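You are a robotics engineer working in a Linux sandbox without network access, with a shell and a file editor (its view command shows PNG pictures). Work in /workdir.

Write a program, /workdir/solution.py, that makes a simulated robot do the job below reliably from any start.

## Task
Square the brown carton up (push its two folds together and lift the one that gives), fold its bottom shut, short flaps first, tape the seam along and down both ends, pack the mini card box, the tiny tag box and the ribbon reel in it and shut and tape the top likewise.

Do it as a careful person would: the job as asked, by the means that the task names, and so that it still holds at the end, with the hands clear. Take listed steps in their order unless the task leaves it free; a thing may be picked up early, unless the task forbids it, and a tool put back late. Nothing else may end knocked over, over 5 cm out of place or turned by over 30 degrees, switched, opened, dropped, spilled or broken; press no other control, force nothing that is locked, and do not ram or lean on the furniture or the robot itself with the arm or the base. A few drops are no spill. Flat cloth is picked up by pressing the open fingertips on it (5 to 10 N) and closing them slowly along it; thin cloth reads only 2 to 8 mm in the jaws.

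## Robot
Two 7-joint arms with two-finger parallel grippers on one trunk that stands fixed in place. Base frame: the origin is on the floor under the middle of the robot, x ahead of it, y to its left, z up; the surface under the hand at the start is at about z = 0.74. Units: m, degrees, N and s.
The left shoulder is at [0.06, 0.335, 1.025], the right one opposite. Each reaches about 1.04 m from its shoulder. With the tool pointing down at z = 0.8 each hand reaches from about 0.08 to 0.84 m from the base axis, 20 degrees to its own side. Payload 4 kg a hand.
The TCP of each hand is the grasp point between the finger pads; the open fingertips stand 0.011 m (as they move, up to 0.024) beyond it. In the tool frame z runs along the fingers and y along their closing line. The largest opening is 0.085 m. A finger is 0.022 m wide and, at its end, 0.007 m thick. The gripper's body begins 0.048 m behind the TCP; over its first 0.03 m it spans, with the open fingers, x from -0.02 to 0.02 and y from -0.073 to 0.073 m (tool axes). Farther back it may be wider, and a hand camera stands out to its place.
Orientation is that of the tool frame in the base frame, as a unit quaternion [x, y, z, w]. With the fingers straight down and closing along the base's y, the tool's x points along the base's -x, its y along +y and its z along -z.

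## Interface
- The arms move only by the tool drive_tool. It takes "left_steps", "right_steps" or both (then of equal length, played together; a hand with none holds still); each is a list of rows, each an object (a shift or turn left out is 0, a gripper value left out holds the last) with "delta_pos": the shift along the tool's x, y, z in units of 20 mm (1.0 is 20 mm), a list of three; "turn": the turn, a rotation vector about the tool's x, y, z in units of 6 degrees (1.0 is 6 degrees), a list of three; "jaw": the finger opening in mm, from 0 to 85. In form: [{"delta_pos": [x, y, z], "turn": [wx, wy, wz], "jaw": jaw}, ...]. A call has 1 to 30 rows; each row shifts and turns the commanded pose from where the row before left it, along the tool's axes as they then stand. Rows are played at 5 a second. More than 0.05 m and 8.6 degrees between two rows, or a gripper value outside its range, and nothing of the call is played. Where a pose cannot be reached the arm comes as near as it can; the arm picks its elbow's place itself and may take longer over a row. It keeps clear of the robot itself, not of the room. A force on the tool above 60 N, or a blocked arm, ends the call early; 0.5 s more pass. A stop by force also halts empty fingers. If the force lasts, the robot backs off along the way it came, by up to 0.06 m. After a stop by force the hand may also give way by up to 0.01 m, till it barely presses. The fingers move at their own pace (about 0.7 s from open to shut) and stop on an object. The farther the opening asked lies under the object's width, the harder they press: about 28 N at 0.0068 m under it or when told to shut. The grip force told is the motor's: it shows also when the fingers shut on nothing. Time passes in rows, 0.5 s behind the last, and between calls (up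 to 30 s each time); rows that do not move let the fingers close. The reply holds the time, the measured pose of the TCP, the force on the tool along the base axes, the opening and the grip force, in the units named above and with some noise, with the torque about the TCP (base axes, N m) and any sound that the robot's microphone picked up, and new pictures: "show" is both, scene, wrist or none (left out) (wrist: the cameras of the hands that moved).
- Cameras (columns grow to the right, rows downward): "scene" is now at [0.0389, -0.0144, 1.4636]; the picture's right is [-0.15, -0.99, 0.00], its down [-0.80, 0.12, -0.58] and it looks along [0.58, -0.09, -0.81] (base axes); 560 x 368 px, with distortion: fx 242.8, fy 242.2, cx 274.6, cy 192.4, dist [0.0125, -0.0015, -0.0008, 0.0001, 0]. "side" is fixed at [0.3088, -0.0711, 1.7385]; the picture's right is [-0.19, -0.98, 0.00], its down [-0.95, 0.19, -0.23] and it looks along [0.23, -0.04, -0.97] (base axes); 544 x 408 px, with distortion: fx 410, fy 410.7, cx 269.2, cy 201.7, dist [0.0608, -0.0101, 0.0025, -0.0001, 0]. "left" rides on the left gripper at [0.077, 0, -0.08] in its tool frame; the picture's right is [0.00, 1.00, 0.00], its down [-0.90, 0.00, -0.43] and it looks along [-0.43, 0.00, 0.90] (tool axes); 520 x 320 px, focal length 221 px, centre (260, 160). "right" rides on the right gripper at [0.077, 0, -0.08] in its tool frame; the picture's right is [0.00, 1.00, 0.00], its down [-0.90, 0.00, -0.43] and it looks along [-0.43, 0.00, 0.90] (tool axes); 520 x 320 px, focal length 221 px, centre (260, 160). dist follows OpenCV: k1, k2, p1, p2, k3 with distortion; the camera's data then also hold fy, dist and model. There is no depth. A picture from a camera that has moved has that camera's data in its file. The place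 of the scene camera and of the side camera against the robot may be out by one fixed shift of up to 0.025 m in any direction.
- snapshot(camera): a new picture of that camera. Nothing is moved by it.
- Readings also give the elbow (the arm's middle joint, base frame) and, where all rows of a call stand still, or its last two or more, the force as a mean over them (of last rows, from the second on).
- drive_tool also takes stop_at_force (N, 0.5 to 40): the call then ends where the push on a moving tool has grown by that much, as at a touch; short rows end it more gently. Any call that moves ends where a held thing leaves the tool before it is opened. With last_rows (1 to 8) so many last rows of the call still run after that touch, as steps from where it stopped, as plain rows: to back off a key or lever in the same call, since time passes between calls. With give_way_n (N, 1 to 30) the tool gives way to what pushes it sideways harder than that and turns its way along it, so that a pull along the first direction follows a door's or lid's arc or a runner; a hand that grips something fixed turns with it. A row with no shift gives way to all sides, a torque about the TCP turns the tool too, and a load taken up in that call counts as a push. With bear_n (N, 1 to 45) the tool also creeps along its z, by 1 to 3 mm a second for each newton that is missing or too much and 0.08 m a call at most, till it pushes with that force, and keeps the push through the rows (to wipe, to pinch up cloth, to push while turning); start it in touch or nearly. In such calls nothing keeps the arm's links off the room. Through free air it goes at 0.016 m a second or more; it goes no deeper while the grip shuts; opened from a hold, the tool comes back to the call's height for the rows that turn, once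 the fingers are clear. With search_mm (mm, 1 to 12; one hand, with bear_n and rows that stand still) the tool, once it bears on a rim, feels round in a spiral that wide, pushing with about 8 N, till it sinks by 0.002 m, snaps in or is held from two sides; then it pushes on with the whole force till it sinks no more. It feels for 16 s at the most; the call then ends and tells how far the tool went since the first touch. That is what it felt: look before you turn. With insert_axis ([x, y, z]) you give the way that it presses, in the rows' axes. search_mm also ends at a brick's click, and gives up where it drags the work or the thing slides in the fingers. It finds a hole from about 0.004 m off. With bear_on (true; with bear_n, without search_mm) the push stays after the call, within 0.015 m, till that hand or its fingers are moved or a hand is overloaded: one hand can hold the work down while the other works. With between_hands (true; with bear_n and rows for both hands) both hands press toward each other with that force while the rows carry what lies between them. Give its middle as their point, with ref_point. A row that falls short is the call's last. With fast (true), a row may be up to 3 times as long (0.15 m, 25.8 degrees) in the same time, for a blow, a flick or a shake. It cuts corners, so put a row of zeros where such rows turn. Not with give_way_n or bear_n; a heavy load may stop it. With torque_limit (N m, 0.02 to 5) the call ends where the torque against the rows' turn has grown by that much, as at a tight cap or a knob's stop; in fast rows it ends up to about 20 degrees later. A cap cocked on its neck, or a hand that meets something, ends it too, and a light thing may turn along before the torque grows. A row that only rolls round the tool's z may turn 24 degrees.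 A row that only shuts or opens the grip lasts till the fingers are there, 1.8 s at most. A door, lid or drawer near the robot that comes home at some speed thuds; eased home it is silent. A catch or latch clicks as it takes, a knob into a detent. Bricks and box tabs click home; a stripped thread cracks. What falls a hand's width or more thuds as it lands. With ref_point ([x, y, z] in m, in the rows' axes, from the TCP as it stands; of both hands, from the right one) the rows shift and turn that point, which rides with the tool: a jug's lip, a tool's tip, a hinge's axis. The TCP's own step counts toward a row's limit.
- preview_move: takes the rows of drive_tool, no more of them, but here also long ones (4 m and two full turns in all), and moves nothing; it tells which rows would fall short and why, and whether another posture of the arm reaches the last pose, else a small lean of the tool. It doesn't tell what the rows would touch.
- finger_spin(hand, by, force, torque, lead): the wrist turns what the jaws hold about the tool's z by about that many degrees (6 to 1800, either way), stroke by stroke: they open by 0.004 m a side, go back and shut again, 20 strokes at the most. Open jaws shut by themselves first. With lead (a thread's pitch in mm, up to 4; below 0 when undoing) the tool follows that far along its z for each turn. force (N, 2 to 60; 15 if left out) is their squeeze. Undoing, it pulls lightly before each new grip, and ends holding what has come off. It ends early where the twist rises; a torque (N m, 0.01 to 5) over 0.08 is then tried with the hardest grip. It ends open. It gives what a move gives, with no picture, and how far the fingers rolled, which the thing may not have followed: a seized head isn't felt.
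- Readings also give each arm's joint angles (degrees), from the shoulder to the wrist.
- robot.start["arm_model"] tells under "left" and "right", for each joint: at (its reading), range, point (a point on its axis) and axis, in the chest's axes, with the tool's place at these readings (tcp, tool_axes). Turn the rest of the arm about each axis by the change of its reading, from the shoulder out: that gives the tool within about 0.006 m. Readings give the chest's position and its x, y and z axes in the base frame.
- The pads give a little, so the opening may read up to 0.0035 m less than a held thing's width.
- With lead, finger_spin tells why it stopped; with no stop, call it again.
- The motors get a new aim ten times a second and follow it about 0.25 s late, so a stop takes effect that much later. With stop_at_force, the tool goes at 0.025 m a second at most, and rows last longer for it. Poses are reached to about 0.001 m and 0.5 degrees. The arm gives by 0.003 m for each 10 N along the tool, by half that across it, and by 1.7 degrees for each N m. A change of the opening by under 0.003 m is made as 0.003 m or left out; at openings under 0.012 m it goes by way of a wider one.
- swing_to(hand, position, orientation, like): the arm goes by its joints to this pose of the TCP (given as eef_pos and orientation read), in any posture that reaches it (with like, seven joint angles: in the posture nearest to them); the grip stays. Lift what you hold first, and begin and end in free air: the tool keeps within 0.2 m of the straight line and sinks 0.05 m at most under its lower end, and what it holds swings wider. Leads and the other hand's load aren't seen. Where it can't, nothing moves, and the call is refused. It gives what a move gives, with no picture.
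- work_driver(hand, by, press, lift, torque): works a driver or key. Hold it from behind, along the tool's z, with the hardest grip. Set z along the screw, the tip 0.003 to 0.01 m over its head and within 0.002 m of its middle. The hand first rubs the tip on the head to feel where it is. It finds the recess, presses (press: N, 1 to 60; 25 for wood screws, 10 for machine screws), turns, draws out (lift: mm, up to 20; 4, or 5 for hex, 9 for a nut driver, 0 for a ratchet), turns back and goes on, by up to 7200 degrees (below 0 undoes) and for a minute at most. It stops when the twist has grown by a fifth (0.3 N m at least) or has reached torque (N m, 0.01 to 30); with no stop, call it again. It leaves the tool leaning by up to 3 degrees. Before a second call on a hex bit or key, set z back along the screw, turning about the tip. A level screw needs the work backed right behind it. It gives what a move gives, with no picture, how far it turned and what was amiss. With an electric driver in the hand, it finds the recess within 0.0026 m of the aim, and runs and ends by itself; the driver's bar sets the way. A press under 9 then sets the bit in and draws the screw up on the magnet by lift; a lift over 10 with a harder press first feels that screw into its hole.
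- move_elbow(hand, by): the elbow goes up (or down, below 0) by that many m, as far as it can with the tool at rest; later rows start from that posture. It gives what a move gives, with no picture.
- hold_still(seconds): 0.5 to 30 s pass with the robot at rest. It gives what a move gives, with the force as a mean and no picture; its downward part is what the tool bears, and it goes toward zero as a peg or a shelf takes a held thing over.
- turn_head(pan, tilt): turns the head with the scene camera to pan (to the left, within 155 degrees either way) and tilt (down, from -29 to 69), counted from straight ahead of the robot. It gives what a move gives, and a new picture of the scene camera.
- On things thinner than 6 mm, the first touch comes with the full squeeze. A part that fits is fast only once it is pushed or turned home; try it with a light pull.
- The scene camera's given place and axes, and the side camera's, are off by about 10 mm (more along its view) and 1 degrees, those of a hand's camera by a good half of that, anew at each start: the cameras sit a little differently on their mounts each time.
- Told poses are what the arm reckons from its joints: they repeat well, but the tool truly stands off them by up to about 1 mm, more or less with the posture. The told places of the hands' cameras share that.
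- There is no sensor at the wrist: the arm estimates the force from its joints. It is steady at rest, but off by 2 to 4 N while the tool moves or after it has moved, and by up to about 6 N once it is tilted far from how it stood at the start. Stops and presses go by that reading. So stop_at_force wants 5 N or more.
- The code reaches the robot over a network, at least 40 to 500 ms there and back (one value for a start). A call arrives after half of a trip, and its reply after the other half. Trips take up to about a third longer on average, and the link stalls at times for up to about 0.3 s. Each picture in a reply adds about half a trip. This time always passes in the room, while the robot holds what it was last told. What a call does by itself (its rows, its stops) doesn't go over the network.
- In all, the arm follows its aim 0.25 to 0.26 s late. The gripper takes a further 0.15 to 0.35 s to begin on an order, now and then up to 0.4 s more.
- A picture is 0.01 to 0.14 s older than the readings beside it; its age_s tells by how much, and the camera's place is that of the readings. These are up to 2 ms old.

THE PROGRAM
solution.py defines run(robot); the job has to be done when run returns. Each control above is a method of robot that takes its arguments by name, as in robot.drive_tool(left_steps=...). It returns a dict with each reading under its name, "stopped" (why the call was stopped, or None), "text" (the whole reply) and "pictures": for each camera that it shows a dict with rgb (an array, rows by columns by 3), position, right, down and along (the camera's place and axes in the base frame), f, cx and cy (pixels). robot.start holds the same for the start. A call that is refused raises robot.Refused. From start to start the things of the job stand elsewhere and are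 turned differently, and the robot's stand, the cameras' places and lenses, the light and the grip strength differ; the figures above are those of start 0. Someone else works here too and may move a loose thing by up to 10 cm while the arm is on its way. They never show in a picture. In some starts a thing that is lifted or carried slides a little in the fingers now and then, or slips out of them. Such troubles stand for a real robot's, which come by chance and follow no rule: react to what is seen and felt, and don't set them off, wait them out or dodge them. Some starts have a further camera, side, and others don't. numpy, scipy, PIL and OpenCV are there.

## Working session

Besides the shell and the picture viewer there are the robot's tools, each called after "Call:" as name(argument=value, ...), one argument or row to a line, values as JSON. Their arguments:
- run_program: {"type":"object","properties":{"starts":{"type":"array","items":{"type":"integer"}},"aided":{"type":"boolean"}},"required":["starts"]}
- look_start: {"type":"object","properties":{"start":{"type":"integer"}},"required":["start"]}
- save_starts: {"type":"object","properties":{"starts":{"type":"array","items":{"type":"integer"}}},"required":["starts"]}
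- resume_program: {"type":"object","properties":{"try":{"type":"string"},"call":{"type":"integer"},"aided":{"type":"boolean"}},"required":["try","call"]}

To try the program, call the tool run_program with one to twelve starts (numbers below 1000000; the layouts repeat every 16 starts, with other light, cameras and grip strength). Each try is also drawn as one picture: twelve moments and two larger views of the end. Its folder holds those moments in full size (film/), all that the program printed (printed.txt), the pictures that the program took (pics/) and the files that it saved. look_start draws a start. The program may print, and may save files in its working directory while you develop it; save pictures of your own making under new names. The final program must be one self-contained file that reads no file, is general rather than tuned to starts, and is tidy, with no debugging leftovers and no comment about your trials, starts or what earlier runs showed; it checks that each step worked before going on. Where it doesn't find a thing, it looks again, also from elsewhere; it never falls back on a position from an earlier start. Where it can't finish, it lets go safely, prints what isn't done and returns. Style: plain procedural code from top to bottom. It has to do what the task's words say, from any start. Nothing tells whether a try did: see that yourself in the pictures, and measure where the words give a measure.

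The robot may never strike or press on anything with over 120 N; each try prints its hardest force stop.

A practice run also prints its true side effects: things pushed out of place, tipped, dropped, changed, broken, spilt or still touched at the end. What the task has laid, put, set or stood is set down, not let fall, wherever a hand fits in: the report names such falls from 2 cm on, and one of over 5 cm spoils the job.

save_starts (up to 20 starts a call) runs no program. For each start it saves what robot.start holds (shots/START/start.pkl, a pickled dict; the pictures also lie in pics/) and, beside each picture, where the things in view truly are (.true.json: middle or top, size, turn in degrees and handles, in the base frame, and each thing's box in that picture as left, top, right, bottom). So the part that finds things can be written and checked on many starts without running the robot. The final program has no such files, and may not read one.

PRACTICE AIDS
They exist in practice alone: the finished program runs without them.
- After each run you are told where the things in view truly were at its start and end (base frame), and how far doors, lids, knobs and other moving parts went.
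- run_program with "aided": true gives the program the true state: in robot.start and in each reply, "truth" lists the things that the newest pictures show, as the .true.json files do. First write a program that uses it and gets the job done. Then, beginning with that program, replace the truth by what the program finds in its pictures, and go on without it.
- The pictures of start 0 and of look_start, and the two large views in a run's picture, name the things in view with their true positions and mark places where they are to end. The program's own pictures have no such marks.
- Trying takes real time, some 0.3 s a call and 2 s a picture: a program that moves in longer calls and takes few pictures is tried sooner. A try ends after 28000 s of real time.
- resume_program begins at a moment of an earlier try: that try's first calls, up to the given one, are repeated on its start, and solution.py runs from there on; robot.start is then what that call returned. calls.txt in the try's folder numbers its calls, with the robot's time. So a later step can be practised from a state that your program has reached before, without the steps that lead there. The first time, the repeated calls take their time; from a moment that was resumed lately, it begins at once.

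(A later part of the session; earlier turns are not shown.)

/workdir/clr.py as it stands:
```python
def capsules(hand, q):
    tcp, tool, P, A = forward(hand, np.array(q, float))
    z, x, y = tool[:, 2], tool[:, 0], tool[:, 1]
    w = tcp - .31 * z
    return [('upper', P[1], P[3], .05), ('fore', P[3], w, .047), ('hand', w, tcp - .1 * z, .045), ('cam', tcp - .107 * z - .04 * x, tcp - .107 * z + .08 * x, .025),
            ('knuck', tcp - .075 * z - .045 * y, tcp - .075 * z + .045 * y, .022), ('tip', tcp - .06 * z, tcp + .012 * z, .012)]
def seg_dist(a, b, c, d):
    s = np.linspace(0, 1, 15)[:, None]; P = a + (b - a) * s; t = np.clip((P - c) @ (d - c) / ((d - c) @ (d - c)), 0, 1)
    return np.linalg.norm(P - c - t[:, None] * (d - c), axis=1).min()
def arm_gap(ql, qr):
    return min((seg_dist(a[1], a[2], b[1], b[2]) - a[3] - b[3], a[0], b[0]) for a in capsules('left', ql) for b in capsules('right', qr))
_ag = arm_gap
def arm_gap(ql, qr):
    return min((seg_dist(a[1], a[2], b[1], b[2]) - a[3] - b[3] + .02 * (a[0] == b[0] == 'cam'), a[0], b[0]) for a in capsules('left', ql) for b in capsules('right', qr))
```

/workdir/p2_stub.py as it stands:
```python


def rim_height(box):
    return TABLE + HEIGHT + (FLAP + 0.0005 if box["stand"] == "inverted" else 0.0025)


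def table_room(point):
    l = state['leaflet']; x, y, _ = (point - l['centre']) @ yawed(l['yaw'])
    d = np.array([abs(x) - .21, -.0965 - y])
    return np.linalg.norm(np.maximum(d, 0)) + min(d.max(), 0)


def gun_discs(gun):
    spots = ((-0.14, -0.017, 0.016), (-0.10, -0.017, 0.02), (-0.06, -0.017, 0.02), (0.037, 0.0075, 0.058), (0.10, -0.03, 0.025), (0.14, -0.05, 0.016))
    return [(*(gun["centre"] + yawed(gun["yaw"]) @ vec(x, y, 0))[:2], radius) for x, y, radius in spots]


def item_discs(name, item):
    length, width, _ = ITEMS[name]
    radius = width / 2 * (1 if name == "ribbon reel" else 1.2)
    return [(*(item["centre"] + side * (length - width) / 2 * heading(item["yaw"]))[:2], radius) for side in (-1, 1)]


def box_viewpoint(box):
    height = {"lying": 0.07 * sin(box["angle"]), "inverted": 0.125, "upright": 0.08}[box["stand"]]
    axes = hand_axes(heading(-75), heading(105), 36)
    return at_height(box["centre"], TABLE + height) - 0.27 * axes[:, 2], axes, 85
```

```bash
cd /workdir && cat p2a.py
```

```text
# ---------------------------------------------------------------- pictures

def snapshot(camera):
    return state["robot"].snapshot(camera=camera)["pictures"][camera]


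def look(*cameras):
    return [prepared(camera, snapshot(camera)) for camera in cameras]


def prepared(camera, picture, masked=True):
    """A view: the picture without its distortion, where the robot doesn't hide it, and its lines by direction."""
    lens = np.array([[picture["f"], 0, picture["cx"]], [0, picture.get("fy", picture["f"]), picture["cy"]], [0, 0, 1]])
    rgb = np.asarray(picture["rgb"], np.uint8)
    maps = cv2.initUndistortRectifyMap(lens, vec(*picture.get("dist", (0,) * 5)), None, lens, rgb.shape[1::-1], cv2.CV_32F)
    view = {"camera": camera, "rgb": cv2.remap(rgb, *maps, cv2.INTER_CUBIC, borderMode=cv2.BORDER_REPLICATE),
            "lens": lens, "position": vec(*picture["position"]),
            "axes": Rotation.from_matrix(np.array([picture[name] for name in ("right", "down", "along")]).T).as_matrix()}
    hidden = np.pad(np.zeros(rgb.shape[:2], np.uint8)[2:-2, 2:-2], 2, constant_values=1)
    position, axes = camera_pose(view)
    for centre, radius in robot_balls() if masked else ():
        if (centre - position) @ axes[:, 2] > radius + 0.01:
            rim = centre + radius * np.array([axes @ heading(angle) for angle in range(0, 360, 30)])
            cv2.fillConvexPoly(hidden, project(view, rim).clip(-2000, 2000).round().astype(np.int32), 1)
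    view["open"] = cv2.dilate(hidden, np.ones((3, 3))) == 0
    view["lines"], view["crests"] = (maps * view["open"] for maps in line_maps(view["rgb"]))
    return view


def balls_along(rods):
    return np.array([(*centre, radius) for a, b, radius in rods
                     for centre in np.linspace(a, b, 2 + int(2 * np.linalg.norm(np.subtract(b, a)) / radius))])


@functools.cache
def own_balls(opening):
    """Balls (x, y, z, radius) in the tool's axes that cover a hand: its body, wrist, camera and fingers."""
    half, tip = opening / 2000, tip_length(opening)
    rods = [((0, 0, -0.085), (0, 0, -0.15), 0.042), ((0, 0, -0.15), (0, 0, -0.31), 0.05),
            ((0.085, 0, -0.11), (-0.04, 0, -0.11), 0.028)]
    for side in (-1, 1):
        pad, knuckle = side * (half + 0.006), side * (0.5 * half + 0.034)
        rods += [((0, pad, tip - 0.008), (0, pad, tip - 0.04), 0.013),
                 ((0, pad, tip - 0.045), (0, knuckle, -0.06), 0.018), ((0, knuckle, -0.06), (0, 0, -0.09), 0.022)]
    return balls_along(rods)


def hand_balls(position, axes, opening=30):
    balls = own_balls(round(opening))
    return np.c_[position + balls[:, :3] @ axes.T, balls[:, 3]]


def robot_balls():
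    balls = []
    for hand in HANDS:
        joints = forward(hand, reading(hand, "joint angles"))[2]
        balls += [*hand_balls(*measured(hand), gap(hand)), *balls_along([(joints[1], joints[3], 0.06), (joints[3], joints[5], 0.056)])]
    return [(ball[:3], ball[3]) for ball in balls]


def line_maps(rgb):
    """For each of DIRECTIONS normals: how clearly a step or a thin line runs through each pixel (0 to 1), and how
    much better than by chance an edge laid there meets the crest of one."""
    shades = np.log(rgb.astype(np.float32) + 12) @ np.float32([[0.33, 1.2, 0.5], [0.33, -1.2, 0.5], [0.33, 0, -1.0]])
    y, x = np.mgrid[-8:9, -8:9]
    energies, peaks = [], []
    for angle in np.arange(DIRECTIONS) * 180 / DIRECTIONS:
        across, along = (x * cos(angle) + y * sin(angle)) / 1.1, (y * cos(angle) - x * sin(angle)) / 3.0
        bell = np.exp(-(across ** 2 + along ** 2) / 2)
        bell /= bell.sum()
        ridge = bell * (across ** 2 - (bell * across ** 2).sum())
        step, line = (cv2.filter2D(shades, -1, kernel) for kernel in (bell * across, 0.75 * ridge))
        energies.append(np.sqrt((step ** 2 + line ** 2).sum(axis=2)))
        peaks.append(energies[-1] >= cv2.dilate(energies[-1], np.uint8((abs(across) < 2.1) & (abs(along) < 0.19))))
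    energies = np.array(energies)
    lines = energies / (energies + 0.02 + 2 * np.median(energies))
    crests = [cv2.GaussianBlur(cv2.dilate(crest, np.ones((3, 3))), (0, 0), 1)
              for crest in lines * peaks * (energies > 0.75 * energies.max(axis=0))]
    return lines, np.array([crest - cv2.GaussianBlur(crest, (0, 0), 8) for crest in crests])


def camera_pose(view, mounts=None):
    """Where a camera truly is: the error of its mount is a shift and a turn about the fingers' place in its view."""
    mount = {**state["mounts"], **(mounts or {})}[view["camera"]]
    pivot, axes = vec(0, 0.038, 0.098), view["axes"] @ Rotation.from_rotvec(mount[3:]).as_matrix()
    return view["position"] + view["axes"] @ (mount[:3] + pivot) - axes @ pivot, axes


def project(view, points, mounts=None):
    position, axes = camera_pose(view, mounts)
    local = (points - position) @ axes
    return local[..., :2] / np.maximum(local[..., 2:], 0.005) * view["lens"].diagonal()[:2] + view["lens"][:2, 2]


def unproject(view, pixels, z):
    """The points at a height that some pixels show."""
    position, axes = camera_pose(view)
    flat = (np.asarray(pixels) - view["lens"][:2, 2]) / view["lens"].diagonal()[:2]
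    rays = flat @ axes[:, :2].T + axes[:, 2]
    return position + rays * (z - position[2]) / np.minimum(rays[..., 2:], -0.05)


def pixel_index(view, pixels):
    """Rows and columns of the nearest pixels; those outside the picture fall on its border."""
    height, width = view["open"].shape
    return (pixels[..., 1] + 0.5).clip(0, height - 1).astype(int), (pixels[..., 0] + 0.5).clip(0, width - 1).astype(int)


# ---------------------------------------------------------------- shapes
# A shape is a list of convex prisms, each an array of its two end faces' corners.

def prism(outline, thickness):
    return np.array([outline, outline + thickness])


def block(low, high):
    outline = np.array([(low[0], low[1], 0), (high[0], low[1], 0), (high[0], high[1], 0), (low[0], high[1], 0)])
    return prism(outline + low[2] * UP, (high[2] - low[2]) * UP)


def drum(centre, radius, low, high):
    return prism(at_height(centre, low) + radius * np.array([heading(angle) for angle in range(0, 360, 15)]), (high - low) * UP)


def placed(shape, position, axes):
    return [part @ axes.T + position for part in shape]


def rim_height(box):
    return TABLE + HEIGHT + (FLAP + 0.0005 if box["stand"] == "inverted" else 0.0025)


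def box_frame(box):
    """The middle of the upper rim, the way along the seam toward the robot, and the way to the robot's right."""
    return at_height(box["centre"], rim_height(box)), heading(box["yaw"]), heading(box["yaw"] + 90)


def carton_pose(box):
    """The middle of the walls, and axes with z toward the flaps that are being worked on."""
    if box["stand"] == "lying":
        return (at_height(box["centre"], TABLE + CARD + WIDTH / 2 * sin(box["angle"])), yawed(box["yaw"]) @ about((1, 0, 0), 90))
    return at_height(box["centre"], rim_height(box) - HEIGHT / 2), yawed(box["yaw"])


def carton_shape(box):
    """The four walls, and the upper and lower flaps; these come in the order near, far, left, right."""
    long, short = vec(LENGTH, 0, 0), WIDTH * heading(box["angle"])
    lower = 90 if box["stand"] == "upright" else 0
    shape = []
    for middle, side, sunk, folded in zip((long / 2, -long / 2, -short / 2, short / 2), (short, -short, long, -long),
                                          (CARD, CARD, 0, 0), box.get("flaps", (0, 0, 0, 0))):
        outward, top = np.cross(unit(side), UP), (HEIGHT / 2 - sunk) * UP
        shape.append(prism(middle + np.array([-side / 2 - top, side / 2 - top, side / 2 + top, top - side / 2]), CARD * outward))
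        half = side / 2 - SLOT * unit(side)
        for up, angle in ((UP, folded), (-UP, lower)):
            tip = FLAP * (up * cos(angle) - outward * sin(angle))
            shape.append(prism(middle + top * up[2] + np.array([-half, half, half + tip, tip - half]),
                               CARD * (outward * cos(angle) + up * sin(angle))))
    return placed(shape, *carton_pose(box))


@functools.cache
def own_shape(name):
    """In its own axes: the gun (roll, hub, knob, handle, side plate), the reel (flanges, label), or a box and its lid."""
    if name == GUN:
        plate = [(-0.039, -0.032), (0.141, -0.053), (0.146, -0.048), (0.067, 0.022), (-0.039, 0.022)]
        return [drum(GUN_ROLL, 0.054, -0.024, 0.025), drum(GUN_ROLL, 0.037, -0.0243, 0.0253),
                drum(GUN_ROLL, 0.0136, 0.025, 0.029), block((-0.152, -0.027, -0.015), (-0.023, -0.006, 0.015)),
                prism(np.array([at_height(corner, -0.029) for corner in plate]), 0.0024 * UP)]
    x, y, z = vec(*ITEMS[name]) / 2
    if name == REEL:
        return [drum((0, 0), radius, top - 0.001, top) for radius, top in ((x, 0.001 - z), (x, z), (0.02, z + 0.0003))]
    return [block((-x, -y, low), (x, y, high)) for low, high in ((-z, z - 0.012), (z - 0.012, z))]


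def thing_pose(thing):
    """The middle and the axes of a thing that rests on the table."""
    roll, pitch = thing["rest"]
    axes = yawed(thing["yaw"]) @ pitched(pitch) @ about((1, 0, 0), roll)
    return at_height(thing["centre"], TABLE - (corners_of(own_shape(thing["name"])) @ axes[2]).min()), axes


def thing_shape(thing):
    return placed(own_shape(thing["name"]), *thing_pose(thing))


def lies_flat(thing):
    return not np.any(thing["rest"])


def faces_of(part):
    """The outward normals of a prism's sides and of its two ends, and a point of each."""
    sides = np.cross(np.roll(part[0], -1, axis=0) - part[0], part[1, 0] - part[0, 0])
    end = np.cross(part[0, 1] - part[0, 0], part[0, 2] - part[0, 1])
    normals, points = np.vstack([sides, end, end]), np.vstack([part[0], part[:, 0]])
    outward = np.sign(((points - part.mean(axis=(0, 1))) * normals).sum(axis=1))
    return normals * (outward / np.linalg.norm(normals, axis=1))[:, None], points


def in_sight(shape, points, eye):
    """Which of the points no prism hides from the eye."""
    seen = np.ones(len(points), bool)
    for part in shape:
        normals, on_face = faces_of(part)
        height = ((eye - on_face) * normals).sum(axis=1) + 0.0003
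        descent = (eye - points) @ normals.T
        crossing = height / np.where(descent == 0, 1e-9, descent)
        seen &= np.where(descent > 0, crossing, 0).max(axis=1) >= np.where(descent > 0, 1, crossing).min(axis=1).clip(max=1)
    return seen


def visible_edges(shape, view, spacing=5):
    """Points on the edges that a view shows, some pixels apart: each edge's two corners and the share between them.

    Of a sheet of card only the outline counts.
    """
    eye, ends, first = camera_pose(view)[0], [], 0
    for part in shape:
        count = part.shape[1]
        normals, on_face = faces_of(part)
        facing = ((eye - on_face) * normals).sum(axis=1) > 0
        thick = np.linalg.norm(part[1, 0] - part[0, 0]) > 1.1 * CARD
        for i in range(count):
            following = (i + 1) % count
            edges = ((i, following, count), (count + i, count + following, count + 1), (following, count + following, following))
            ends += [(first + a, first + b) for a, b, face in edges
                     if facing[i] != facing[face] or (thick and facing[i] and normals[i] @ normals[face] < 0.9)]
        first += 2 * count
    corners, ends = corners_of(shape), np.array(ends)
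    lengths = np.linalg.norm(np.diff(project(view, corners)[ends], axis=1)[:, 0], axis=1).clip(max=600)
    marks = np.arange(spacing / 2, lengths.sum(), spacing)
    edge = np.searchsorted(lengths.cumsum(), marks)
    ends, shares = ends[edge], 1 - (lengths.cumsum()[edge] - marks) / lengths[edge]
    seen = in_sight(shape, on_edges(corners, ends, shares), eye)
    return ends[seen], shares[seen]


def corners_of(shape):
    return np.vstack([part.reshape(-1, 3) for part in shape])


def on_edges(corners, ends, shares):
    return corners[..., ends[:, 0], :] * (1 - shares[:, None]) + corners[..., ends[:, 1], :] * shares[:, None]


def edge_pixels(view, corners, ends, shares, mounts=None):
    """Where points on edges lie in a picture, the edges' normals there, and the line maps that go with these."""
    pixels = project(view, on_edges(corners, ends, shares), mounts)
    run = project(view, on_edges(corners, ends, shares + 0.02), mounts) - pixels
    angle = np.arctan2(run[..., 0], -run[..., 1])
    return pixels, np.stack([np.cos(angle), np.sin(angle)], -1), np.round(angle / np.pi * DIRECTIONS).astype(int) % DIRECTIONS


# ---------------------------------------------------------------- fitting shapes to pictures

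def evidence(shape, views, mounts=None):
    """The sum of line strengths along a shape's visible edges, and at how many points they were taken."""
    total, count = 0.0, 0
    for view in views:
        pixels, _, directions = edge_pixels(view, corners_of(shape), *visible_edges(shape, view), mounts)
        index = pixel_index(view, pixels)
        total, count = total + view["crests"][(directions, *index)].sum(), count + view["open"][index].sum()
    return total, count


def search(shape_of, guess, views, reach_around, yaws, keep=3):
    """The places on a grid round a guess at which a shape's edges meet the most lines."""
    steps = np.arange(-round(reach_around / 0.004), round(reach_around / 0.004) + 1) * 0.004
    shifts = np.array([(x, y, 0) for x in steps for y in steps])
    scores = np.zeros((len(yaws), len(shifts)))
    for score, yaw in zip(scores, yaws):
        shape = shape_of({**guess, "yaw": yaw})
        for view in views:
            ends, shares = visible_edges(shape, view)
            stride = 1 + len(ends) // 130
            ends, shares = ends[::stride], shares[::stride]
            directions = edge_pixels(view, corners_of(shape), ends, shares)[2]
            pixels = project(view, on_edges(corners_of(shape), ends, shares) + shifts[:, None])
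            score += stride * view["crests"][(directions, *pixel_index(view, pixels))].sum(axis=1)
    found = []
    for _ in range(keep):
        turn, place = np.unravel_index(scores.argmax(), scores.shape)
        found.append({**guess, "centre": guess["centre"] + shifts[place], "yaw": yaws[turn]})
        scores[np.ix_(np.abs(wrapped(np.array(yaws) - yaws[turn])) < 8, np.abs(shifts - shifts[place]).max(axis=1) < 0.014)] = -9
    return found


def nearest_lines(view, pixels, normals, directions, spread):
    """How far along the normals the best line near each pixel lies, and how much it counts."""
    offsets = np.arange(-2 * spread - 1, 2 * spread + 1.1, 0.5)
    height, width = view["open"].shape
    probes = (pixels[:, None] + offsets[:, None] * normals[:, None]).clip(0, (width - 1, height - 1)).astype(np.float32)
    strength = cv2.remap(view["lines"].reshape(-1, width), probes[..., 0],
                         probes[..., 1] + np.float32(height * directions[:, None]), cv2.INTER_LINEAR)
    before, here, after = strength[:, :-2], strength[:, 1:-1], strength[:, 2:]
    peaks = here ** 2 * (here > before) * (here >= after) * np.exp(-(offsets[1:-1] / spread) ** 2 / 2)
    best = (np.arange(len(pixels)), peaks.argmax(axis=1))
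    fraction = (before - after)[best] / np.minimum((before - 2 * here + after)[best], -1e-6) / 2
    return offsets[1:-1][best[1]] + 0.5 * fraction.clip(-1, 1), peaks[best] * view["open"][pixel_index(view, pixels)]


def fit(shape_of, guess, leeway, views, spreads=(4, 3, 2, 1.5, 1.5)):
    """Draws a shape's edges onto the lines of the views, by the entries that leeway names and within about that much.

    An entry named after a camera is the error of its mount.
    """
    sizes = [np.size(guess[name]) for name in leeway]
    scales = np.hstack([np.resize(leeway[name], size) for name, size in zip(leeway, sizes)])

    def changed(change):
        parts = np.split(change * scales, np.cumsum(sizes)[:-1])
        return {**guess, **{name: guess[name] + part.reshape(np.shape(guess[name])) for name, part in zip(leeway, parts)}}

    change, nudges = np.zeros(len(scales)), 0.01 * np.eye(len(scales))
    for spread in spreads:
        thing, others = changed(change), [changed(change + nudge) for nudge in nudges]
        shape, other_corners = shape_of(thing), [corners_of(shape_of(other)) for other in others]
        matrix, pull = np.eye(len(scales)), -change
        for view in views:
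            edges = visible_edges(shape, view)
            if len(edges[0]) == 0:
                continue
            pixels, normals, directions = edge_pixels(view, corners_of(shape), *edges, thing)
            offsets, weights = nearest_lines(view, pixels, normals, directions, spread)
            slopes = np.array([((project(view, on_edges(corners, *edges), other) - pixels) * normals).sum(axis=1)
                               for corners, other in zip(other_corners, others)]) / 0.01
            matrix += (slopes * weights) @ slopes.T
            pull += 1.3 * (slopes * weights) @ offsets
        change += np.linalg.solve(matrix, pull)
    return changed(change)


def support(shape, views):
    """How well the views bear a shape out: about 0.3 where it stands, half that or less elsewhere."""
    total, count = evidence(shape, views)
    return total / (count + 30)


def best_of(shape_of, things, views):
    """The thing whose edges the views bear out best; an edge where they show none counts against it."""
    return max(things, key=lambda thing: np.dot(evidence(shape_of(thing), views), (1, -0.1)))


# ---------------------------------------------------------------- colours

def tints_at(view, points):
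    """Brightness and colour ratios at an array of points; NaN where the view doesn't show them."""
    pixels = project(view, points).clip(-9, 9999).astype(np.float32)
    rgb = cv2.remap(cv2.GaussianBlur(view["rgb"], (0, 0), 0.6), pixels, None, cv2.INTER_LINEAR)
    tints = np.log(rgb + 4.0) @ np.array([[1 / 3, 1, 0], [1 / 3, -1, 1], [1 / 3, 0, -1]])
    return np.where(view["open"][pixel_index(view, pixels)][..., None], tints, np.nan)


def wood_tint(views):
    """The tint of the table, which is the most of what is bright in front of the robot."""
    ahead = (abs(GRID[..., 0] - 0.52) < 0.18) & (abs(GRID[..., 1] + 0.25) < 0.35)
    tints = np.vstack([tints_at(view, GRID)[ahead] for view in views])
    low, high = np.nanpercentile(tints[:, 0], (55, 90))
    return np.median(tints[(tints[:, 0] >= low) & (tints[:, 0] <= high)], axis=0)


def coloured(views, colour, points, unseen=0.0):
    """For each point, the share of the views that show a colour there."""
    low, high = COLOURS[colour]
    tints = np.array([tints_at(view, points) - state["wood"][view["camera"]] for view in views])
    seen, matching = np.isfinite(tints[..., 0]).sum(axis=0), ((tints > low) & (tints < high)).all(axis=-1).sum(axis=0)
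    return np.where(seen > 0, matching / seen.clip(1), unseen)


def table_top(view):
    """The cells of the table: those behind the two straight edges at which its bright top ends."""
    def edge(shade):
        steps = np.nan_to_num(shade[3:] - shade[:-3])
        steps = np.median(steps, axis=1) + steps.mean(axis=1)
        return steps.max(), steps.argmax() + 1.5

    tops = []
    for yaw in np.arange(-15, 15.1, 1.5):
        shade = (tints_at(view, GRID @ yawed(yaw).T)[..., 0] - state["wood"][view["camera"]][0]).clip(-0.7, 0)
        near_step, near = edge(shade[:, (abs(GRID[0, :, 1] + 0.2) < 0.3)])
        left_step, left = edge(shade[int(near):int(near) + 80, ::-1].T)
        x, y, _ = np.moveaxis(GRID @ yawed(yaw) - GRID[0, -1], -1, 0) / CELL
        tops.append((near_step + left_step, (x > near) & (-y > left)))
    return max(tops, key=lambda top: top[0])[1]


def map_table(view):
    """Notes for each cell how far it lies within the table's edges and off the large white things that stand on it."""
    top, taken = np.uint8(table_top(view)), np.zeros(GRID.shape[:2], np.uint8)
    white = cv2.morphologyEx(np.uint8(coloured([view], "white", GRID)), cv2.MORPH_OPEN, np.ones((3, 3)))
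    for outline in cv2.findContours(white * top, cv2.RETR_EXTERNAL, cv2.CHAIN_APPROX_SIMPLE)[0]:
        if cv2.contourArea(outline) * CELL ** 2 > 0.004:
            cv2.fillConvexPoly(taken, cv2.convexHull(outline), 1)
    inside, outside = (cv2.distanceTransform(np.uint8(mask), cv2.DIST_L2, 5) for mask in (top > taken, top <= taken))
    state["room"] = CELL * (inside - outside)


def table_room(point):
    cell = np.round((point - GRID[0, 0])[:2] / CELL).astype(int).clip(0, np.subtract(GRID.shape[:2], 1))
    return state["room"][tuple(cell)]
```

```bash
cd /workdir && cat p2b.py
```

```text
def patches(name):
    """How a thing looks from above: its height and its patches (colour, weight, outline), later ones over earlier."""
    def oblong(length, width, middle=(0, 0, 0)):
        return block(vec(-length, -width, 0) / 2, vec(length, width, 0) / 2)[0] + middle

    def disc(radius, middle=(0, 0, 0)):
        return drum(middle, radius, 0, 0)[0]

    if name == CARTON:
        length, width = LENGTH + WIDTH, HEIGHT + 2 * FLAP
        return 0.008, [("card", -0.7, oblong(length + 0.05, width + 0.05)), ("card", 1, oblong(length, width))]
    if name == GUN:
        return 0.044, [("red", 0.35, oblong(0.128, 0.02, (-0.088, -0.017, 0))), ("orange", 0.3, disc(0.054, GUN_ROLL)),
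                       ("red", 0.35, disc(0.037, GUN_ROLL))]
    length, width, height = ITEMS[name]
    if name == REEL:
        return height, [("yellow", -2, disc(0.06)), ("white", 0.3, disc(0.027)), ("yellow", 0.8, disc(0.017))]
    colour = "teal" if name == "mini card box" else "crimson"
    return height, [(colour, -0.7, oblong(length + 0.03, width + 0.03)), (colour, 1, oblong(length, width))]


def spot(name, views, cells):
    """On which of some cells a thing's colours are matched best, and how well (up to 1)."""
    height, parts = patches(name)
    maps = {colour: np.float32(coloured(views, colour, GRID + height * UP, 0.15)) for colour, _, _ in parts}
    half = int(max(np.linalg.norm(outline, axis=1).max() for _, _, outline in parts) / CELL) + 1
    found = []
    for yaw in range(0, {GUN: 360, REEL: 1}.get(name, 180), 6):
        stencil = np.zeros((2 * half + 1,) * 2, np.uint8)
        for index, (_, _, outline) in enumerate(parts, 1):
            cv2.fillConvexPoly(stencil, np.int32(((outline @ yawed(yaw).T)[:, 1::-1] / CELL + half) * 16), index, shift=4)
        match = cells * sum(weight * cv2.filter2D(maps[colour], -1, (stencil == index) / (stencil == index).sum(),
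                                                  borderType=cv2.BORDER_CONSTANT)
                            for index, (colour, weight, _) in enumerate(parts, 1))
        found.append({"name": name, "centre": at_height(GRID.reshape(-1, 3)[match.argmax()], 0), "yaw": yaw,
                      "rest": (0, 0), "match": match.max()})
    return max(found, key=lambda thing: thing["match"])


def spot_fallen_gun(views, cells):
    """For each rest of a fallen gun: where its handle and its roll meet their colours best, and how well (up to 1)."""
    marks = {"red": np.linspace((-0.147, -0.017, 0), (-0.045, -0.017, 0), 7),
             "orange": GUN_ROLL + 0.047 * np.array([heading(angle) for angle in range(15, 180, 30)])}
    layers = {colour: np.float32([coloured(views, colour, GRID + z * UP, 0.15) for z in np.arange(15) * 4 * CELL])
              for colour in marks}

    def best_place(rest, yaw):
        gun = {"name": GUN, "centre": np.zeros(3), "yaw": yaw, "rest": rest}
        (position, axes), match = thing_pose(gun), 0
        for colour, points in marks.items():
            for x, y, z in np.round((points @ axes.T + position - TABLE * UP) / CELL).astype(int):
                match = match + np.roll(layers[colour][(z + 2) // 4], (-x, -y), (0, 1))
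        match = cv2.GaussianBlur(match, (0, 0), 1) * cells / 13
        return {**gun, "centre": at_height(GRID.reshape(-1, 3)[match.argmax()], 0), "match": match.max()}

    return [max((best_place(rest, yaw) for yaw in range(0, 360, 5)), key=lambda gun: gun["match"]) for rest in RESTS[GUN]]


def shows_tape(box, view):
    """Whether a band runs along the seam and down the near end that is redder than the card, or brighter where it glints."""
    rim, along, across = box_frame(box)
    seam = rim + CARD * UP + np.outer(np.linspace(-0.08, 0.08, 9), along)
    end = rim + (LENGTH / 2 + CARD) * along - np.outer((0.01, 0.017, 0.024), UP)
    for stations in (seam, end):
        glow = tints_at(view, stations[:, None] + np.outer((-0.048, 0.048, -0.007, 0.007), across)) @ (1.3, 1, 1)
        if (glow[:, 2:].min(axis=1) - np.fmin(*glow[:, :2].T) > 0.13).sum() < len(stations) - 1:
            return False
    return True


# ---------------------------------------------------------------- finding the things

def under(box):
    """The cells on which the standing carton stands."""
    return (np.abs((GRID - box["centre"]) @ yawed(box["yaw"]))[..., :2] < (LENGTH / 2, WIDTH / 2)).all(axis=2)


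def free_cells(name):
    """Where on the table to look for a thing: not in the carton, and the things to pack lie apart from the gun."""
    cells = (state["room"] > -0.01) & ~under(state["box"])
    if name != GUN and GUN in state["things"]:
        cells &= np.linalg.norm((GRID - state["things"][GUN]["centre"])[..., :2], axis=2) > 0.15
    return cells


def sharpened(rough, views, turn):
    """A thing fitted to the lines near a rough guess, whose yaw may be out by some turn."""
    leeway = {"centre": (0.005, 0.005, 0), "yaw": 4, "rest": 0 if lies_flat(rough) else 6}
    starts = search(thing_shape, rough, views, 0.024, rough["yaw"] + np.arange(-turn, turn + 1, 3), 2)
    return best_of(thing_shape, [fit(thing_shape, start, leeway, views) for start in [rough] + starts], views)


def locate_thing(name, views):
    """The gun or one of the things to pack as the views show it on the table, or None."""
    rough = spot(name, views, free_cells(name))
    thing = sharpened(rough, views, 15 * (name != REEL))
    if name in state["lifted"] and support(thing_shape(thing), views) < 0.27:
        fallen = ([sharpened(guess, views, 15) for guess in spot_fallen_gun(views, free_cells(name))] if name == GUN
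                  else [sharpened({**rough, "rest": rest}, views, 90) for rest in RESTS[name]])
        thing = best_of(thing_shape, [thing] + fallen, views)
    if thing["match"] < 0.45 or support(thing_shape(thing), views) < (0.2 if name == GUN else 0.14):
        return None
    state["things"][name] = thing
    return thing


def look_at(place, hand, distance):
    """The hand camera's view of a place on the table, if the arm gets there."""
    pose = viewpoint(hand, at_height(place, TABLE + 0.03), distance)
    if best_posture(hand, [pose])[0] < 0:
        return []
    reach(hand, [pose])
    return look(hand)


def find_thing(name):
    """Looks for a thing where it was last seen, then where the scene camera shows it, then all over the table."""
    hand, distance, sides = ("right", 0.29, (-0.55, -0.3, -0.05)) if name == GUN else ("left", 0.22, (0.1, -0.1, -0.3))
    if name in state["things"]:
        place = state["things"][name]["centre"]
        views = look_at(place, hand, distance)
        thing = views and locate_thing(name, views)
        if thing and lies_flat(thing) and np.linalg.norm(thing["centre"] - place) < 0.06:
            return thing
    for either in HANDS:
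        park(either)
    scenes = look("scene")
    guesses = [spot(name, scenes, free_cells(name))] + (spot_fallen_gun(scenes, free_cells(name)) if name == GUN else [])
    likeliest = max(guesses, key=lambda guess: guess["match"])["centre"]
    for place in (likeliest, *itertools.product((0.42, 0.62), sides)):
        thing = locate_thing(name, scenes + look_at(place, hand, distance))
        if thing:
            return thing
    raise Trouble(f"the {name} is nowhere to be seen")


def look_again(thing, hand):
    """A last look from just above a thing; raises Trouble if it no longer lies as it did."""
    views = look(hand)
    seen = fit(thing_shape, thing, {"centre": (0.004, 0.004, 0), "yaw": 3 * (thing["name"] != REEL)}, views, (6, 4, 3, 2))
    if support(thing_shape(seen), views) < 0.16 or not same_place(seen, thing, 0.005, 5):
        raise Trouble(f"the {thing['name']} has been moved")


def contents(box, views):
    """The things that any of the views shows in the open carton."""
    return [name for name in ITEMS if any(spot(name, [view], under(box))["match"] > 0.35 for view in views)]


def gun_in_hand():
    """How the gun sits in the right hand (the TCP and the tool's axes, in the gun's axes), or None."""
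    tcp, tool = measured("right")
    views = [prepared("right", snapshot("right"), masked=False)]

    def gun_to_tool(hold):
        return Rotation.from_rotvec(hold["turn"], degrees=True).as_matrix().T @ yawed(180) @ DOWN

    def shape_of(hold):
        axes = tool @ gun_to_tool(hold).T
        return placed(own_shape(GUN), tcp - axes @ hold["grip"], axes)

    starts = [{"grip": GUN_GRIP + (slid, 0, -0.003), "turn": vec(0, GUN_SLANT + sunk, 0)}
              for slid in (-0.024, -0.016, -0.008, 0, 0.008) for sunk in (-12, 0, 12)]
    leeway = {"grip": (0.006, 0.0007, 0.004), "turn": (1, 6, 1.5)}
    hold = best_of(shape_of, [fit(shape_of, start, leeway, views, (14, 10, 7, 5, 3)) for start in starts], views)
    hold = fit(shape_of, hold, leeway, views, (3, 2, 2))
    if support(shape_of(hold), views) > 0.25:
        return {"grip": hold["grip"], "tool": gun_to_tool(hold), "slant": hold["turn"][1]}


# ---------------------------------------------------------------- finding the carton

def locate_box(guess, views):
    """The carton as the views show it within a hand's length of a guess; flaps that are taken to be shut stay so."""
    leeway = {"centre": (0.005, 0.005, 0), "yaw": 3, "angle": 0.1 if guess["angle"] < 8 else 2}
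    if guess["stand"] != "lying" and min(guess["flaps"]) < 90:
        leeway["flaps"] = 3
    starts = [guess] + search(carton_shape, guess, views, 0.112, guess["yaw"] + np.arange(-36, 37, 4))
    box = best_of(carton_shape, [fit(carton_shape, start, leeway, views, (4, 3, 2)) for start in starts], views)
    for flap in (2, 3, 0, 1) if "flaps" in leeway else ():
        if flap >= 2 or max(box["flaps"][2:]) < 25:
            others = [{**box, "flaps": np.where(np.arange(4) == flap, angle, box["flaps"])} for angle in range(-45, 106, 5)]
            box = best_of(carton_shape, [box] + others, views)
    return fit(carton_shape, box, leeway, views, (3, 2, 1.5, 1.5))


def other_states(box):
    """How else the carton may stand after a step that was meant to leave it like this."""
    if box["stand"] == "lying":
        tube = {**box, "stand": "inverted", "angle": 87, "flaps": (0, 0, 0, 0)}
        return [{**box, "angle": angle} for angle in (2, 25, 45, 65, 87)] + [tube]
    shut = [{**box, "flaps": (90, 90, angle, angle)} for angle in (52, 90)]
    if box["stand"] == "inverted":
        return shut + [{**box, "stand": stand, "flaps": (0, 0, 0, 0)} for stand in ("lying", "upright")]
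    return shut + [{**box, "stand": "inverted", "flaps": (90, 90, 90, 90)}]


def box_viewpoint(hand, box):
    height = {"lying": 0.07 * sin(box["angle"]), "inverted": 0.125, "upright": 0.08}[box["stand"]]
    target = at_height(box["centre"], TABLE + height)
    if hand == "right":
        return viewpoint(hand, target, 0.24)
    axes = hand_axes(heading(-75), heading(105), 36)
    return target + axes @ (0.03, 0, -0.27), axes, 85


def other_places(box):
    """Where else the carton may stand after a step that was broken off."""
    centres = [box["centre"]] + ([state["place"][0]] if "place" in state else [])
    return [{**guess, "centre": centre, "yaw": guess["yaw"] + turn}
            for guess in [box] + other_states(box) for centre in centres for turn in (-50, 50)]


def find_box(expected):
    """Looks where the carton is and how it stands: with the scene camera and the left one, then with the right one."""
    for hand, other in (HANDS, HANDS[::-1]):
        if hand in state["loads"]:
            break
        if other not in state["loads"]:
            park(other)
        reach(hand, [box_viewpoint(hand, expected)])
        views = look("scene", hand)
        box = locate_box(expected, views)
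        for guesses, enough in ((other_states, 0.23), (other_places, 0.18)):
            if support(carton_shape(box), views) < enough:
                box = best_of(carton_shape, [box] + [locate_box(guess, views) for guess in guesses(expected)], views)
        if support(carton_shape(box), views) > 0.18:
            box["taped"] = box["stand"] != "lying" and min(box["flaps"][2:]) > 45 and shows_tape(box, views[0])
            if box["taped"]:
                box["flaps"] = (90, 90, 90, 90)
            box["contents"] = contents(box, views) if box["stand"] == "upright" else []
            state["box"] = box
            return box
    raise Trouble("the carton can't be made out")


def glance(box, *hands):
    """The carton as the cameras show it from where they are; raises Trouble if it has clearly been moved."""
    views, leeway = look("scene", *hands), {"centre": (0.002, 0.002, 0), "yaw": 1}
    starts = [box] + search(carton_shape, box, views, 0.112, box["yaw"] + np.arange(-36, 37, 6), 1)
    here, there = (fit(carton_shape, start, leeway, views) for start in starts)
    moved = evidence(carton_shape(there), views)[0] > 1.4 * evidence(carton_shape(here), views)[0] + 15
    if moved and not same_place(there, box, 0.012, 6):
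        raise Trouble("the carton has been moved")
    return there if moved else here


# ---------------------------------------------------------------- the first look

def pads_shape(_):
    """The pads of the open fingers, in the tool's axes."""
    outline = np.array([(-0.011, 0, -0.0264), (0.011, 0, -0.0264), (0.011, 0, 0.0063), (0.007, 0, 0.011),
                        (-0.007, 0, 0.011), (-0.011, 0, 0.0063)])
    return [prism(outline + (0, side * 0.0426, 0), vec(0, side * 0.0056, 0)) for side in (-1, 1)]


def views_round(centre):
    """Three views of a place by each hand's camera, and the same views of its own fingers, in the tool's axes."""
    views, of_fingers = [], {hand: [] for hand in HANDS}
    for hand in HANDS:
        for turn in (-120, 0, 120):
            reach(hand, [viewpoint(hand, at_height(centre, TABLE), 0.29, turn)])
            picture, (tcp, tool) = snapshot(hand), measured(hand)
            views.append(prepared(hand, picture))
            view = prepared(hand, picture, masked=False)
            of_fingers[hand].append({**view, "position": (view["position"] - tcp) @ tool, "axes": tool.T @ view["axes"]})
        park(hand)
    return views, of_fingers


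def fit_pads(hand, views):
    """Shifts a hand camera's mount till the pads stand where it shows them."""
    starts = [{hand: state["mounts"][hand] + (x, 0, z, 0, 0, 0)}
              for x, z in ((0, 0), (-0.002, -0.004), (-0.002, 0.004), (0.002, -0.004), (0.002, 0.004))]
    fits = [fit(pads_shape, start, {hand: (0.002, 0.002, 0.002, 0, 0, 0.002)}, views, (5, 4, 3, 2, 1.5)) for start in starts]
    state["mounts"].update(max(fits, key=lambda mounts: evidence(pads_shape(mounts), views, mounts)[0]))


def calibrate(rough, scenes, views, of_fingers):
    """Fits the flat carton and the errors of the cameras' mounts to the views, and returns the carton."""
    def fit_all(flat, hand_leeway, spreads):
        leeway = {"centre": (0.02, 0.02, 0), "yaw": 5, "left": hand_leeway, "right": hand_leeway,
                  "scene": (0.015, 0.015, 0.02, 0.02, 0.02, 0.02)}
        flat = fit(carton_shape, {**flat, **state["mounts"]}, leeway, scenes + views, spreads)
        state["mounts"] = {camera: flat.pop(camera) for camera in state["mounts"]}
        return flat

    guess = {"stand": "lying", "centre": rough["centre"], "angle": 2}
    yaws = wrapped(rough["yaw"] + np.r_[-9:10:3, 171:190:3])
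    starts = search(carton_shape, guess, views, 0.072, yaws, 4)
    flat = best_of(carton_shape, [fit(carton_shape, start, {"centre": (0.005, 0.005, 0), "yaw": 3}, views) for start in starts], views)
    seen, = search(carton_shape, {**flat, "centre": rough["centre"]}, scenes, 0.02, [flat["yaw"]], 1)
    state["mounts"]["scene"][:3] = (flat["centre"] - seen["centre"]) @ scenes[0]["axes"]
    flat = fit_all(flat, (0.002, 0.002, 0.003, 0.002, 0.002, 0), (6, 5, 4, 3, 2, 1.5))
    for _ in range(2):
        for hand in HANDS:
            fit_pads(hand, of_fingers[hand])
        flat = fit_all(flat, (0, 0, 0, 0.005, 0.005, 0), (2, 1.5, 1.5))
    return flat


def survey():
    """Maps the table and finds the flat carton, whose edges also tell how the cameras truly sit, and the other things."""
    for pan, tilt in ((-12, 54), (-12, 54), (-22, 58), (-4, 50)):
        state["mounts"] = {camera: np.zeros(6) for camera in ("scene", *HANDS)}
        for hand in HANDS:
            park(hand)
        scenes = [prepared("scene", note(state["robot"].turn_head(pan=pan, tilt=tilt))["pictures"]["scene"])]
        state["wood"] = {"scene": wood_tint(scenes)}
        map_table(scenes[0])
        rough = spot(CARTON, scenes, (state["room"] > 0.06) & (GRID[..., 0] < 0.75))
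        views, of_fingers = views_round(rough["centre"])
        scenes += look("scene")
        flat = state["box"] = calibrate(rough, scenes, views, of_fingers)
        if min(support(carton_shape(flat), [view]) for view in scenes + views) > 0.12:
            break
    else:
        raise Trouble("the flat carton can't be made out")
    state["wood"].update({hand: wood_tint([view for view in views if view["camera"] == hand]) for hand in HANDS})
    map_table(scenes[-1])
    for name in (GUN, *ITEMS):
        locate_thing(name, scenes[-1:] + views[1::3]) or find_thing(name)
```

```bash
cd /workdir && export OMP_NUM_THREADS=1 OPENBLAS_NUM_THREADS=1 && time timeout 560 python3 mock.py 2>&1 | cut -c1-260 | grep -v '^     near: $'
```

```text
0 t=1004 sq [  0.49  -0.14 -83.  ]->[  0.49  -0.14 -83.  ] B [ 0.49 -0.21] 204 room 0.148 items 0.139
     low: reach:l=1(q5) turn_over.carry:l=6(q5) turn_over.carry:l~=-23(q7)
     near: park.reach=43(cam/knuck) fold_short_flaps.reach=28(cam/upper) fold_short_flaps=25(cam/hand) lay_tape=43(cam/tip) spread_long_flaps=13(knuck/cam) | 31 swings
1 t=1000 sq [  0.58  -0.08 -87.  ]->[  0.58  -0.08 -87.  ] B [ 0.49 -0.21] 204 room 0.196 items 0.095
     low: reach:l=1(q5) turn_over.carry:l=6(q5) turn_over.carry:l~=-23(q7)
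     near: park.reach=43(cam/knuck) fold_short_flaps.reach=28(cam/upper) fold_short_flaps=25(cam/hand) lay_tape=43(cam/tip) spread_long_flaps=13(knuck/cam) | 32 swings
2 t=1012 sq [   0.41   -0.13 -102.  ]->[   0.41   -0.13 -102.  ] B [ 0.48 -0.18] 208 room 0.228 items 0.098
     low: 
     near: park.reach=41(knuck/knuck) fold_short_flaps.reach=27(cam/upper) fold_short_flaps=25(cam/hand) lay_tape=43(cam/tip) spread_long_flaps=13(knuck/cam) | 38 swings
3 t=1035 sq [   0.51   -0.21 -103.  ]->[  0.49  -0.19 -92.  ] B [ 0.49 -0.21] 204 room 0.204 items 0.071
     low: reach:l=1(q5) turn_over.carry:l=6(q5) turn_over.carry:l~=-23(q7)
     near: park.reach=43(cam/knuck) fold_short_flaps.reach=28(cam/upper) fold_short_flaps=25(cam/hand) lay_tape=43(cam/tip) spread_long_flaps=13(knuck/cam) | 35 swings
4 t=1042 sq [  0.5   -0.22 -90.  ]->[  0.5  -0.2 -90. ] B [ 0.49 -0.21] 204 room 0.244 items 0.101
     low: reach:l=1(q5) turn_over.carry:l=6(q5) turn_over.carry:l~=-23(q7)
     near: park.reach=43(cam/knuck) fold_short_flaps.reach=28(cam/upper) fold_short_flaps=25(cam/hand) lay_tape=43(cam/tip) spread_long_flaps=13(knuck/cam) | 33 swings
5 t=1031 sq [  0.55  -0.27 -96.  ]->[  0.51  -0.22 -92.  ] B [ 0.49 -0.21] 204 room 0.196 items 0.067
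     low: reach:l=1(q5) turn_over.carry:l=6(q5) turn_over.carry:l~=-23(q7)
     near: park.reach=43(cam/knuck) fold_short_flaps.reach=28(cam/upper) fold_short_flaps=25(cam/hand) lay_tape=43(cam/tip) spread_long_flaps=13(knuck/cam) | 32 swings
6 t=1026 sq [   0.5    -0.29 -106.  ]->[  0.46  -0.27 -92.  ] B [ 0.5  -0.21] 204 room 0.212 items 0.055
     low: reach:l=2(q5) lay_tape:r=7(q6) turn_over.carry:l=7(q5) turn_over.carry:l~=-23(q7)
     near: fold_short_flaps.reach=28(cam/upper) fold_short_flaps=25(cam/hand) lay_tape=43(cam/tip) spread_long_flaps=13(knuck/cam) | 31 swings
7 t=1015 sq [  0.42  -0.18 -85.  ]->[  0.42  -0.18 -85.  ] B [ 0.45 -0.12] 216 room 0.144 items 0.023
     low: reach:l=4(q5) fold_long_flap:l=7(q4) turn_over.carry.reach:r=3(q6) turn_over.carry:l~=-40(q3)
     near: fold_short_flaps.reach=32(cam/upper) fold_short_flaps=25(cam/hand) lay_tape=43(cam/tip) spread_long_flaps=14(knuck/cam) | 36 swings
8 t=1039 sq [  0.42  -0.06 -97.  ]->[  0.42  -0.06 -97.  ] B [ 0.47 -0.14] 214 room 0.224 items 0.138
     low: turn_over.carry:l=4(q4)
     near: fold_short_flaps.reach=31(cam/upper) fold_short_flaps=25(cam/hand) lay_tape=43(cam/tip) spread_long_flaps=14(knuck/cam) | 48 swings
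9 t=1041 sq [  0.6   -0.18 -74.  ]->[  0.56  -0.17 -82.  ] B [ 0.49 -0.21] 204 room 0.148 items 0.128
     low: reach:l=1(q5) turn_over.carry:l=6(q5) turn_over.carry:l~=-23(q7)
     near: park.reach=43(cam/knuck) fold_short_flaps.reach=28(cam/upper) fold_short_flaps=25(cam/hand) lay_tape=43(cam/tip) spread_long_flaps=13(knuck/cam) | 32 swings
10 t=1028 sq [   0.33   -0.21 -105.  ]->[   0.39   -0.19 -102.  ] B [ 0.44 -0.16] 208 room 0.168 items 0.036
     low: turn_over.carry:l=6(q4)
     near: fold_short_flaps.reach=38(cam/upper) fold_short_flaps=25(cam/hand) lay_tape=43(cam/tip) spread_long_flaps=14(knuck/cam) | 33 swings
11 t=1044 sq [   0.49   -0.23 -100.  ]->[   0.45   -0.25 -100.  ] B [ 0.49 -0.21] 204 room 0.148 items 0.033
     low: reach:l=1(q5) turn_over.carry:l=6(q5) turn_over.carry:l~=-23(q7)
     near: park.reach=43(cam/knuck) fold_short_flaps.reach=28(cam/upper) fold_short_flaps=25(cam/hand) lay_tape=43(cam/tip) spread_long_flaps=13(knuck/cam) | 36 swings
12 t=1040 sq [  0.53  -0.11 -20.  ]->[  0.51  -0.15 -82.  ] B [ 0.49 -0.21] 204 room 0.208 items 0.128
     low: reach:l=1(q5) slide_flat.reach:l=6(q5) turn_over.carry:l=6(q5) turn_over.carry:l~=-23(q7)
     near: park.reach=43(cam/knuck) slide_flat.reach.swing=40(fore/cam) slide_flat.reach=32(fore/cam) fold_short_flaps.reach=28(cam/upper) fold_short_flaps=25(cam/hand) lay_tape=43(cam/tip) spread_long_flaps=13(knuck/cam) | 42 swings
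13 t=1005 sq [  0.5  -0.2 -98. ]->[  0.5  -0.2 -98. ] B [ 0.49 -0.21] 204 room 0.204 items 0.077
     low: reach:l=1(q5) turn_over.carry:l=6(q5) turn_over.carry:l~=-23(q7)
     near: park.reach=43(cam/knuck) fold_short_flaps.reach=28(cam/upper) fold_short_flaps=25(cam/hand) lay_tape=43(cam/tip) spread_long_flaps=13(knuck/cam) | 33 swings
14 t=1039 sq [  0.49  -0.19 -21.  ]->[  0.49  -0.2  -92.  ] B [ 0.5  -0.21] 204 room 0.200 items 0.114
     low: reach:l=2(q5) slide_flat.reach:l=6(q5) lay_tape:r=7(q6) turn_over.carry:l=7(q5) turn_over.carry:l~=-23(q7)
     near: fold_short_flaps.reach=28(cam/upper) fold_short_flaps=25(cam/hand) lay_tape=43(cam/tip) spread_long_flaps=13(knuck/cam) | 40 swings
15 t=1036 sq [   0.48   -0.22 -112.  ]->[   0.46   -0.21 -102.  ] B [ 0.49 -0.21] 204 room 0.203 items 0.125
     low: reach:l=1(q5) turn_over.carry:l=6(q5) turn_over.carry:l~=-23(q7)
     near: park.reach=43(cam/knuck) fold_short_flaps.reach=28(cam/upper) fold_short_flaps=25(cam/hand) lay_tape=43(cam/tip) spread_long_flaps=13(knuck/cam) | 34 swings
real	2m55.194s
user	5m43.378s
sys	0m1.002s
```

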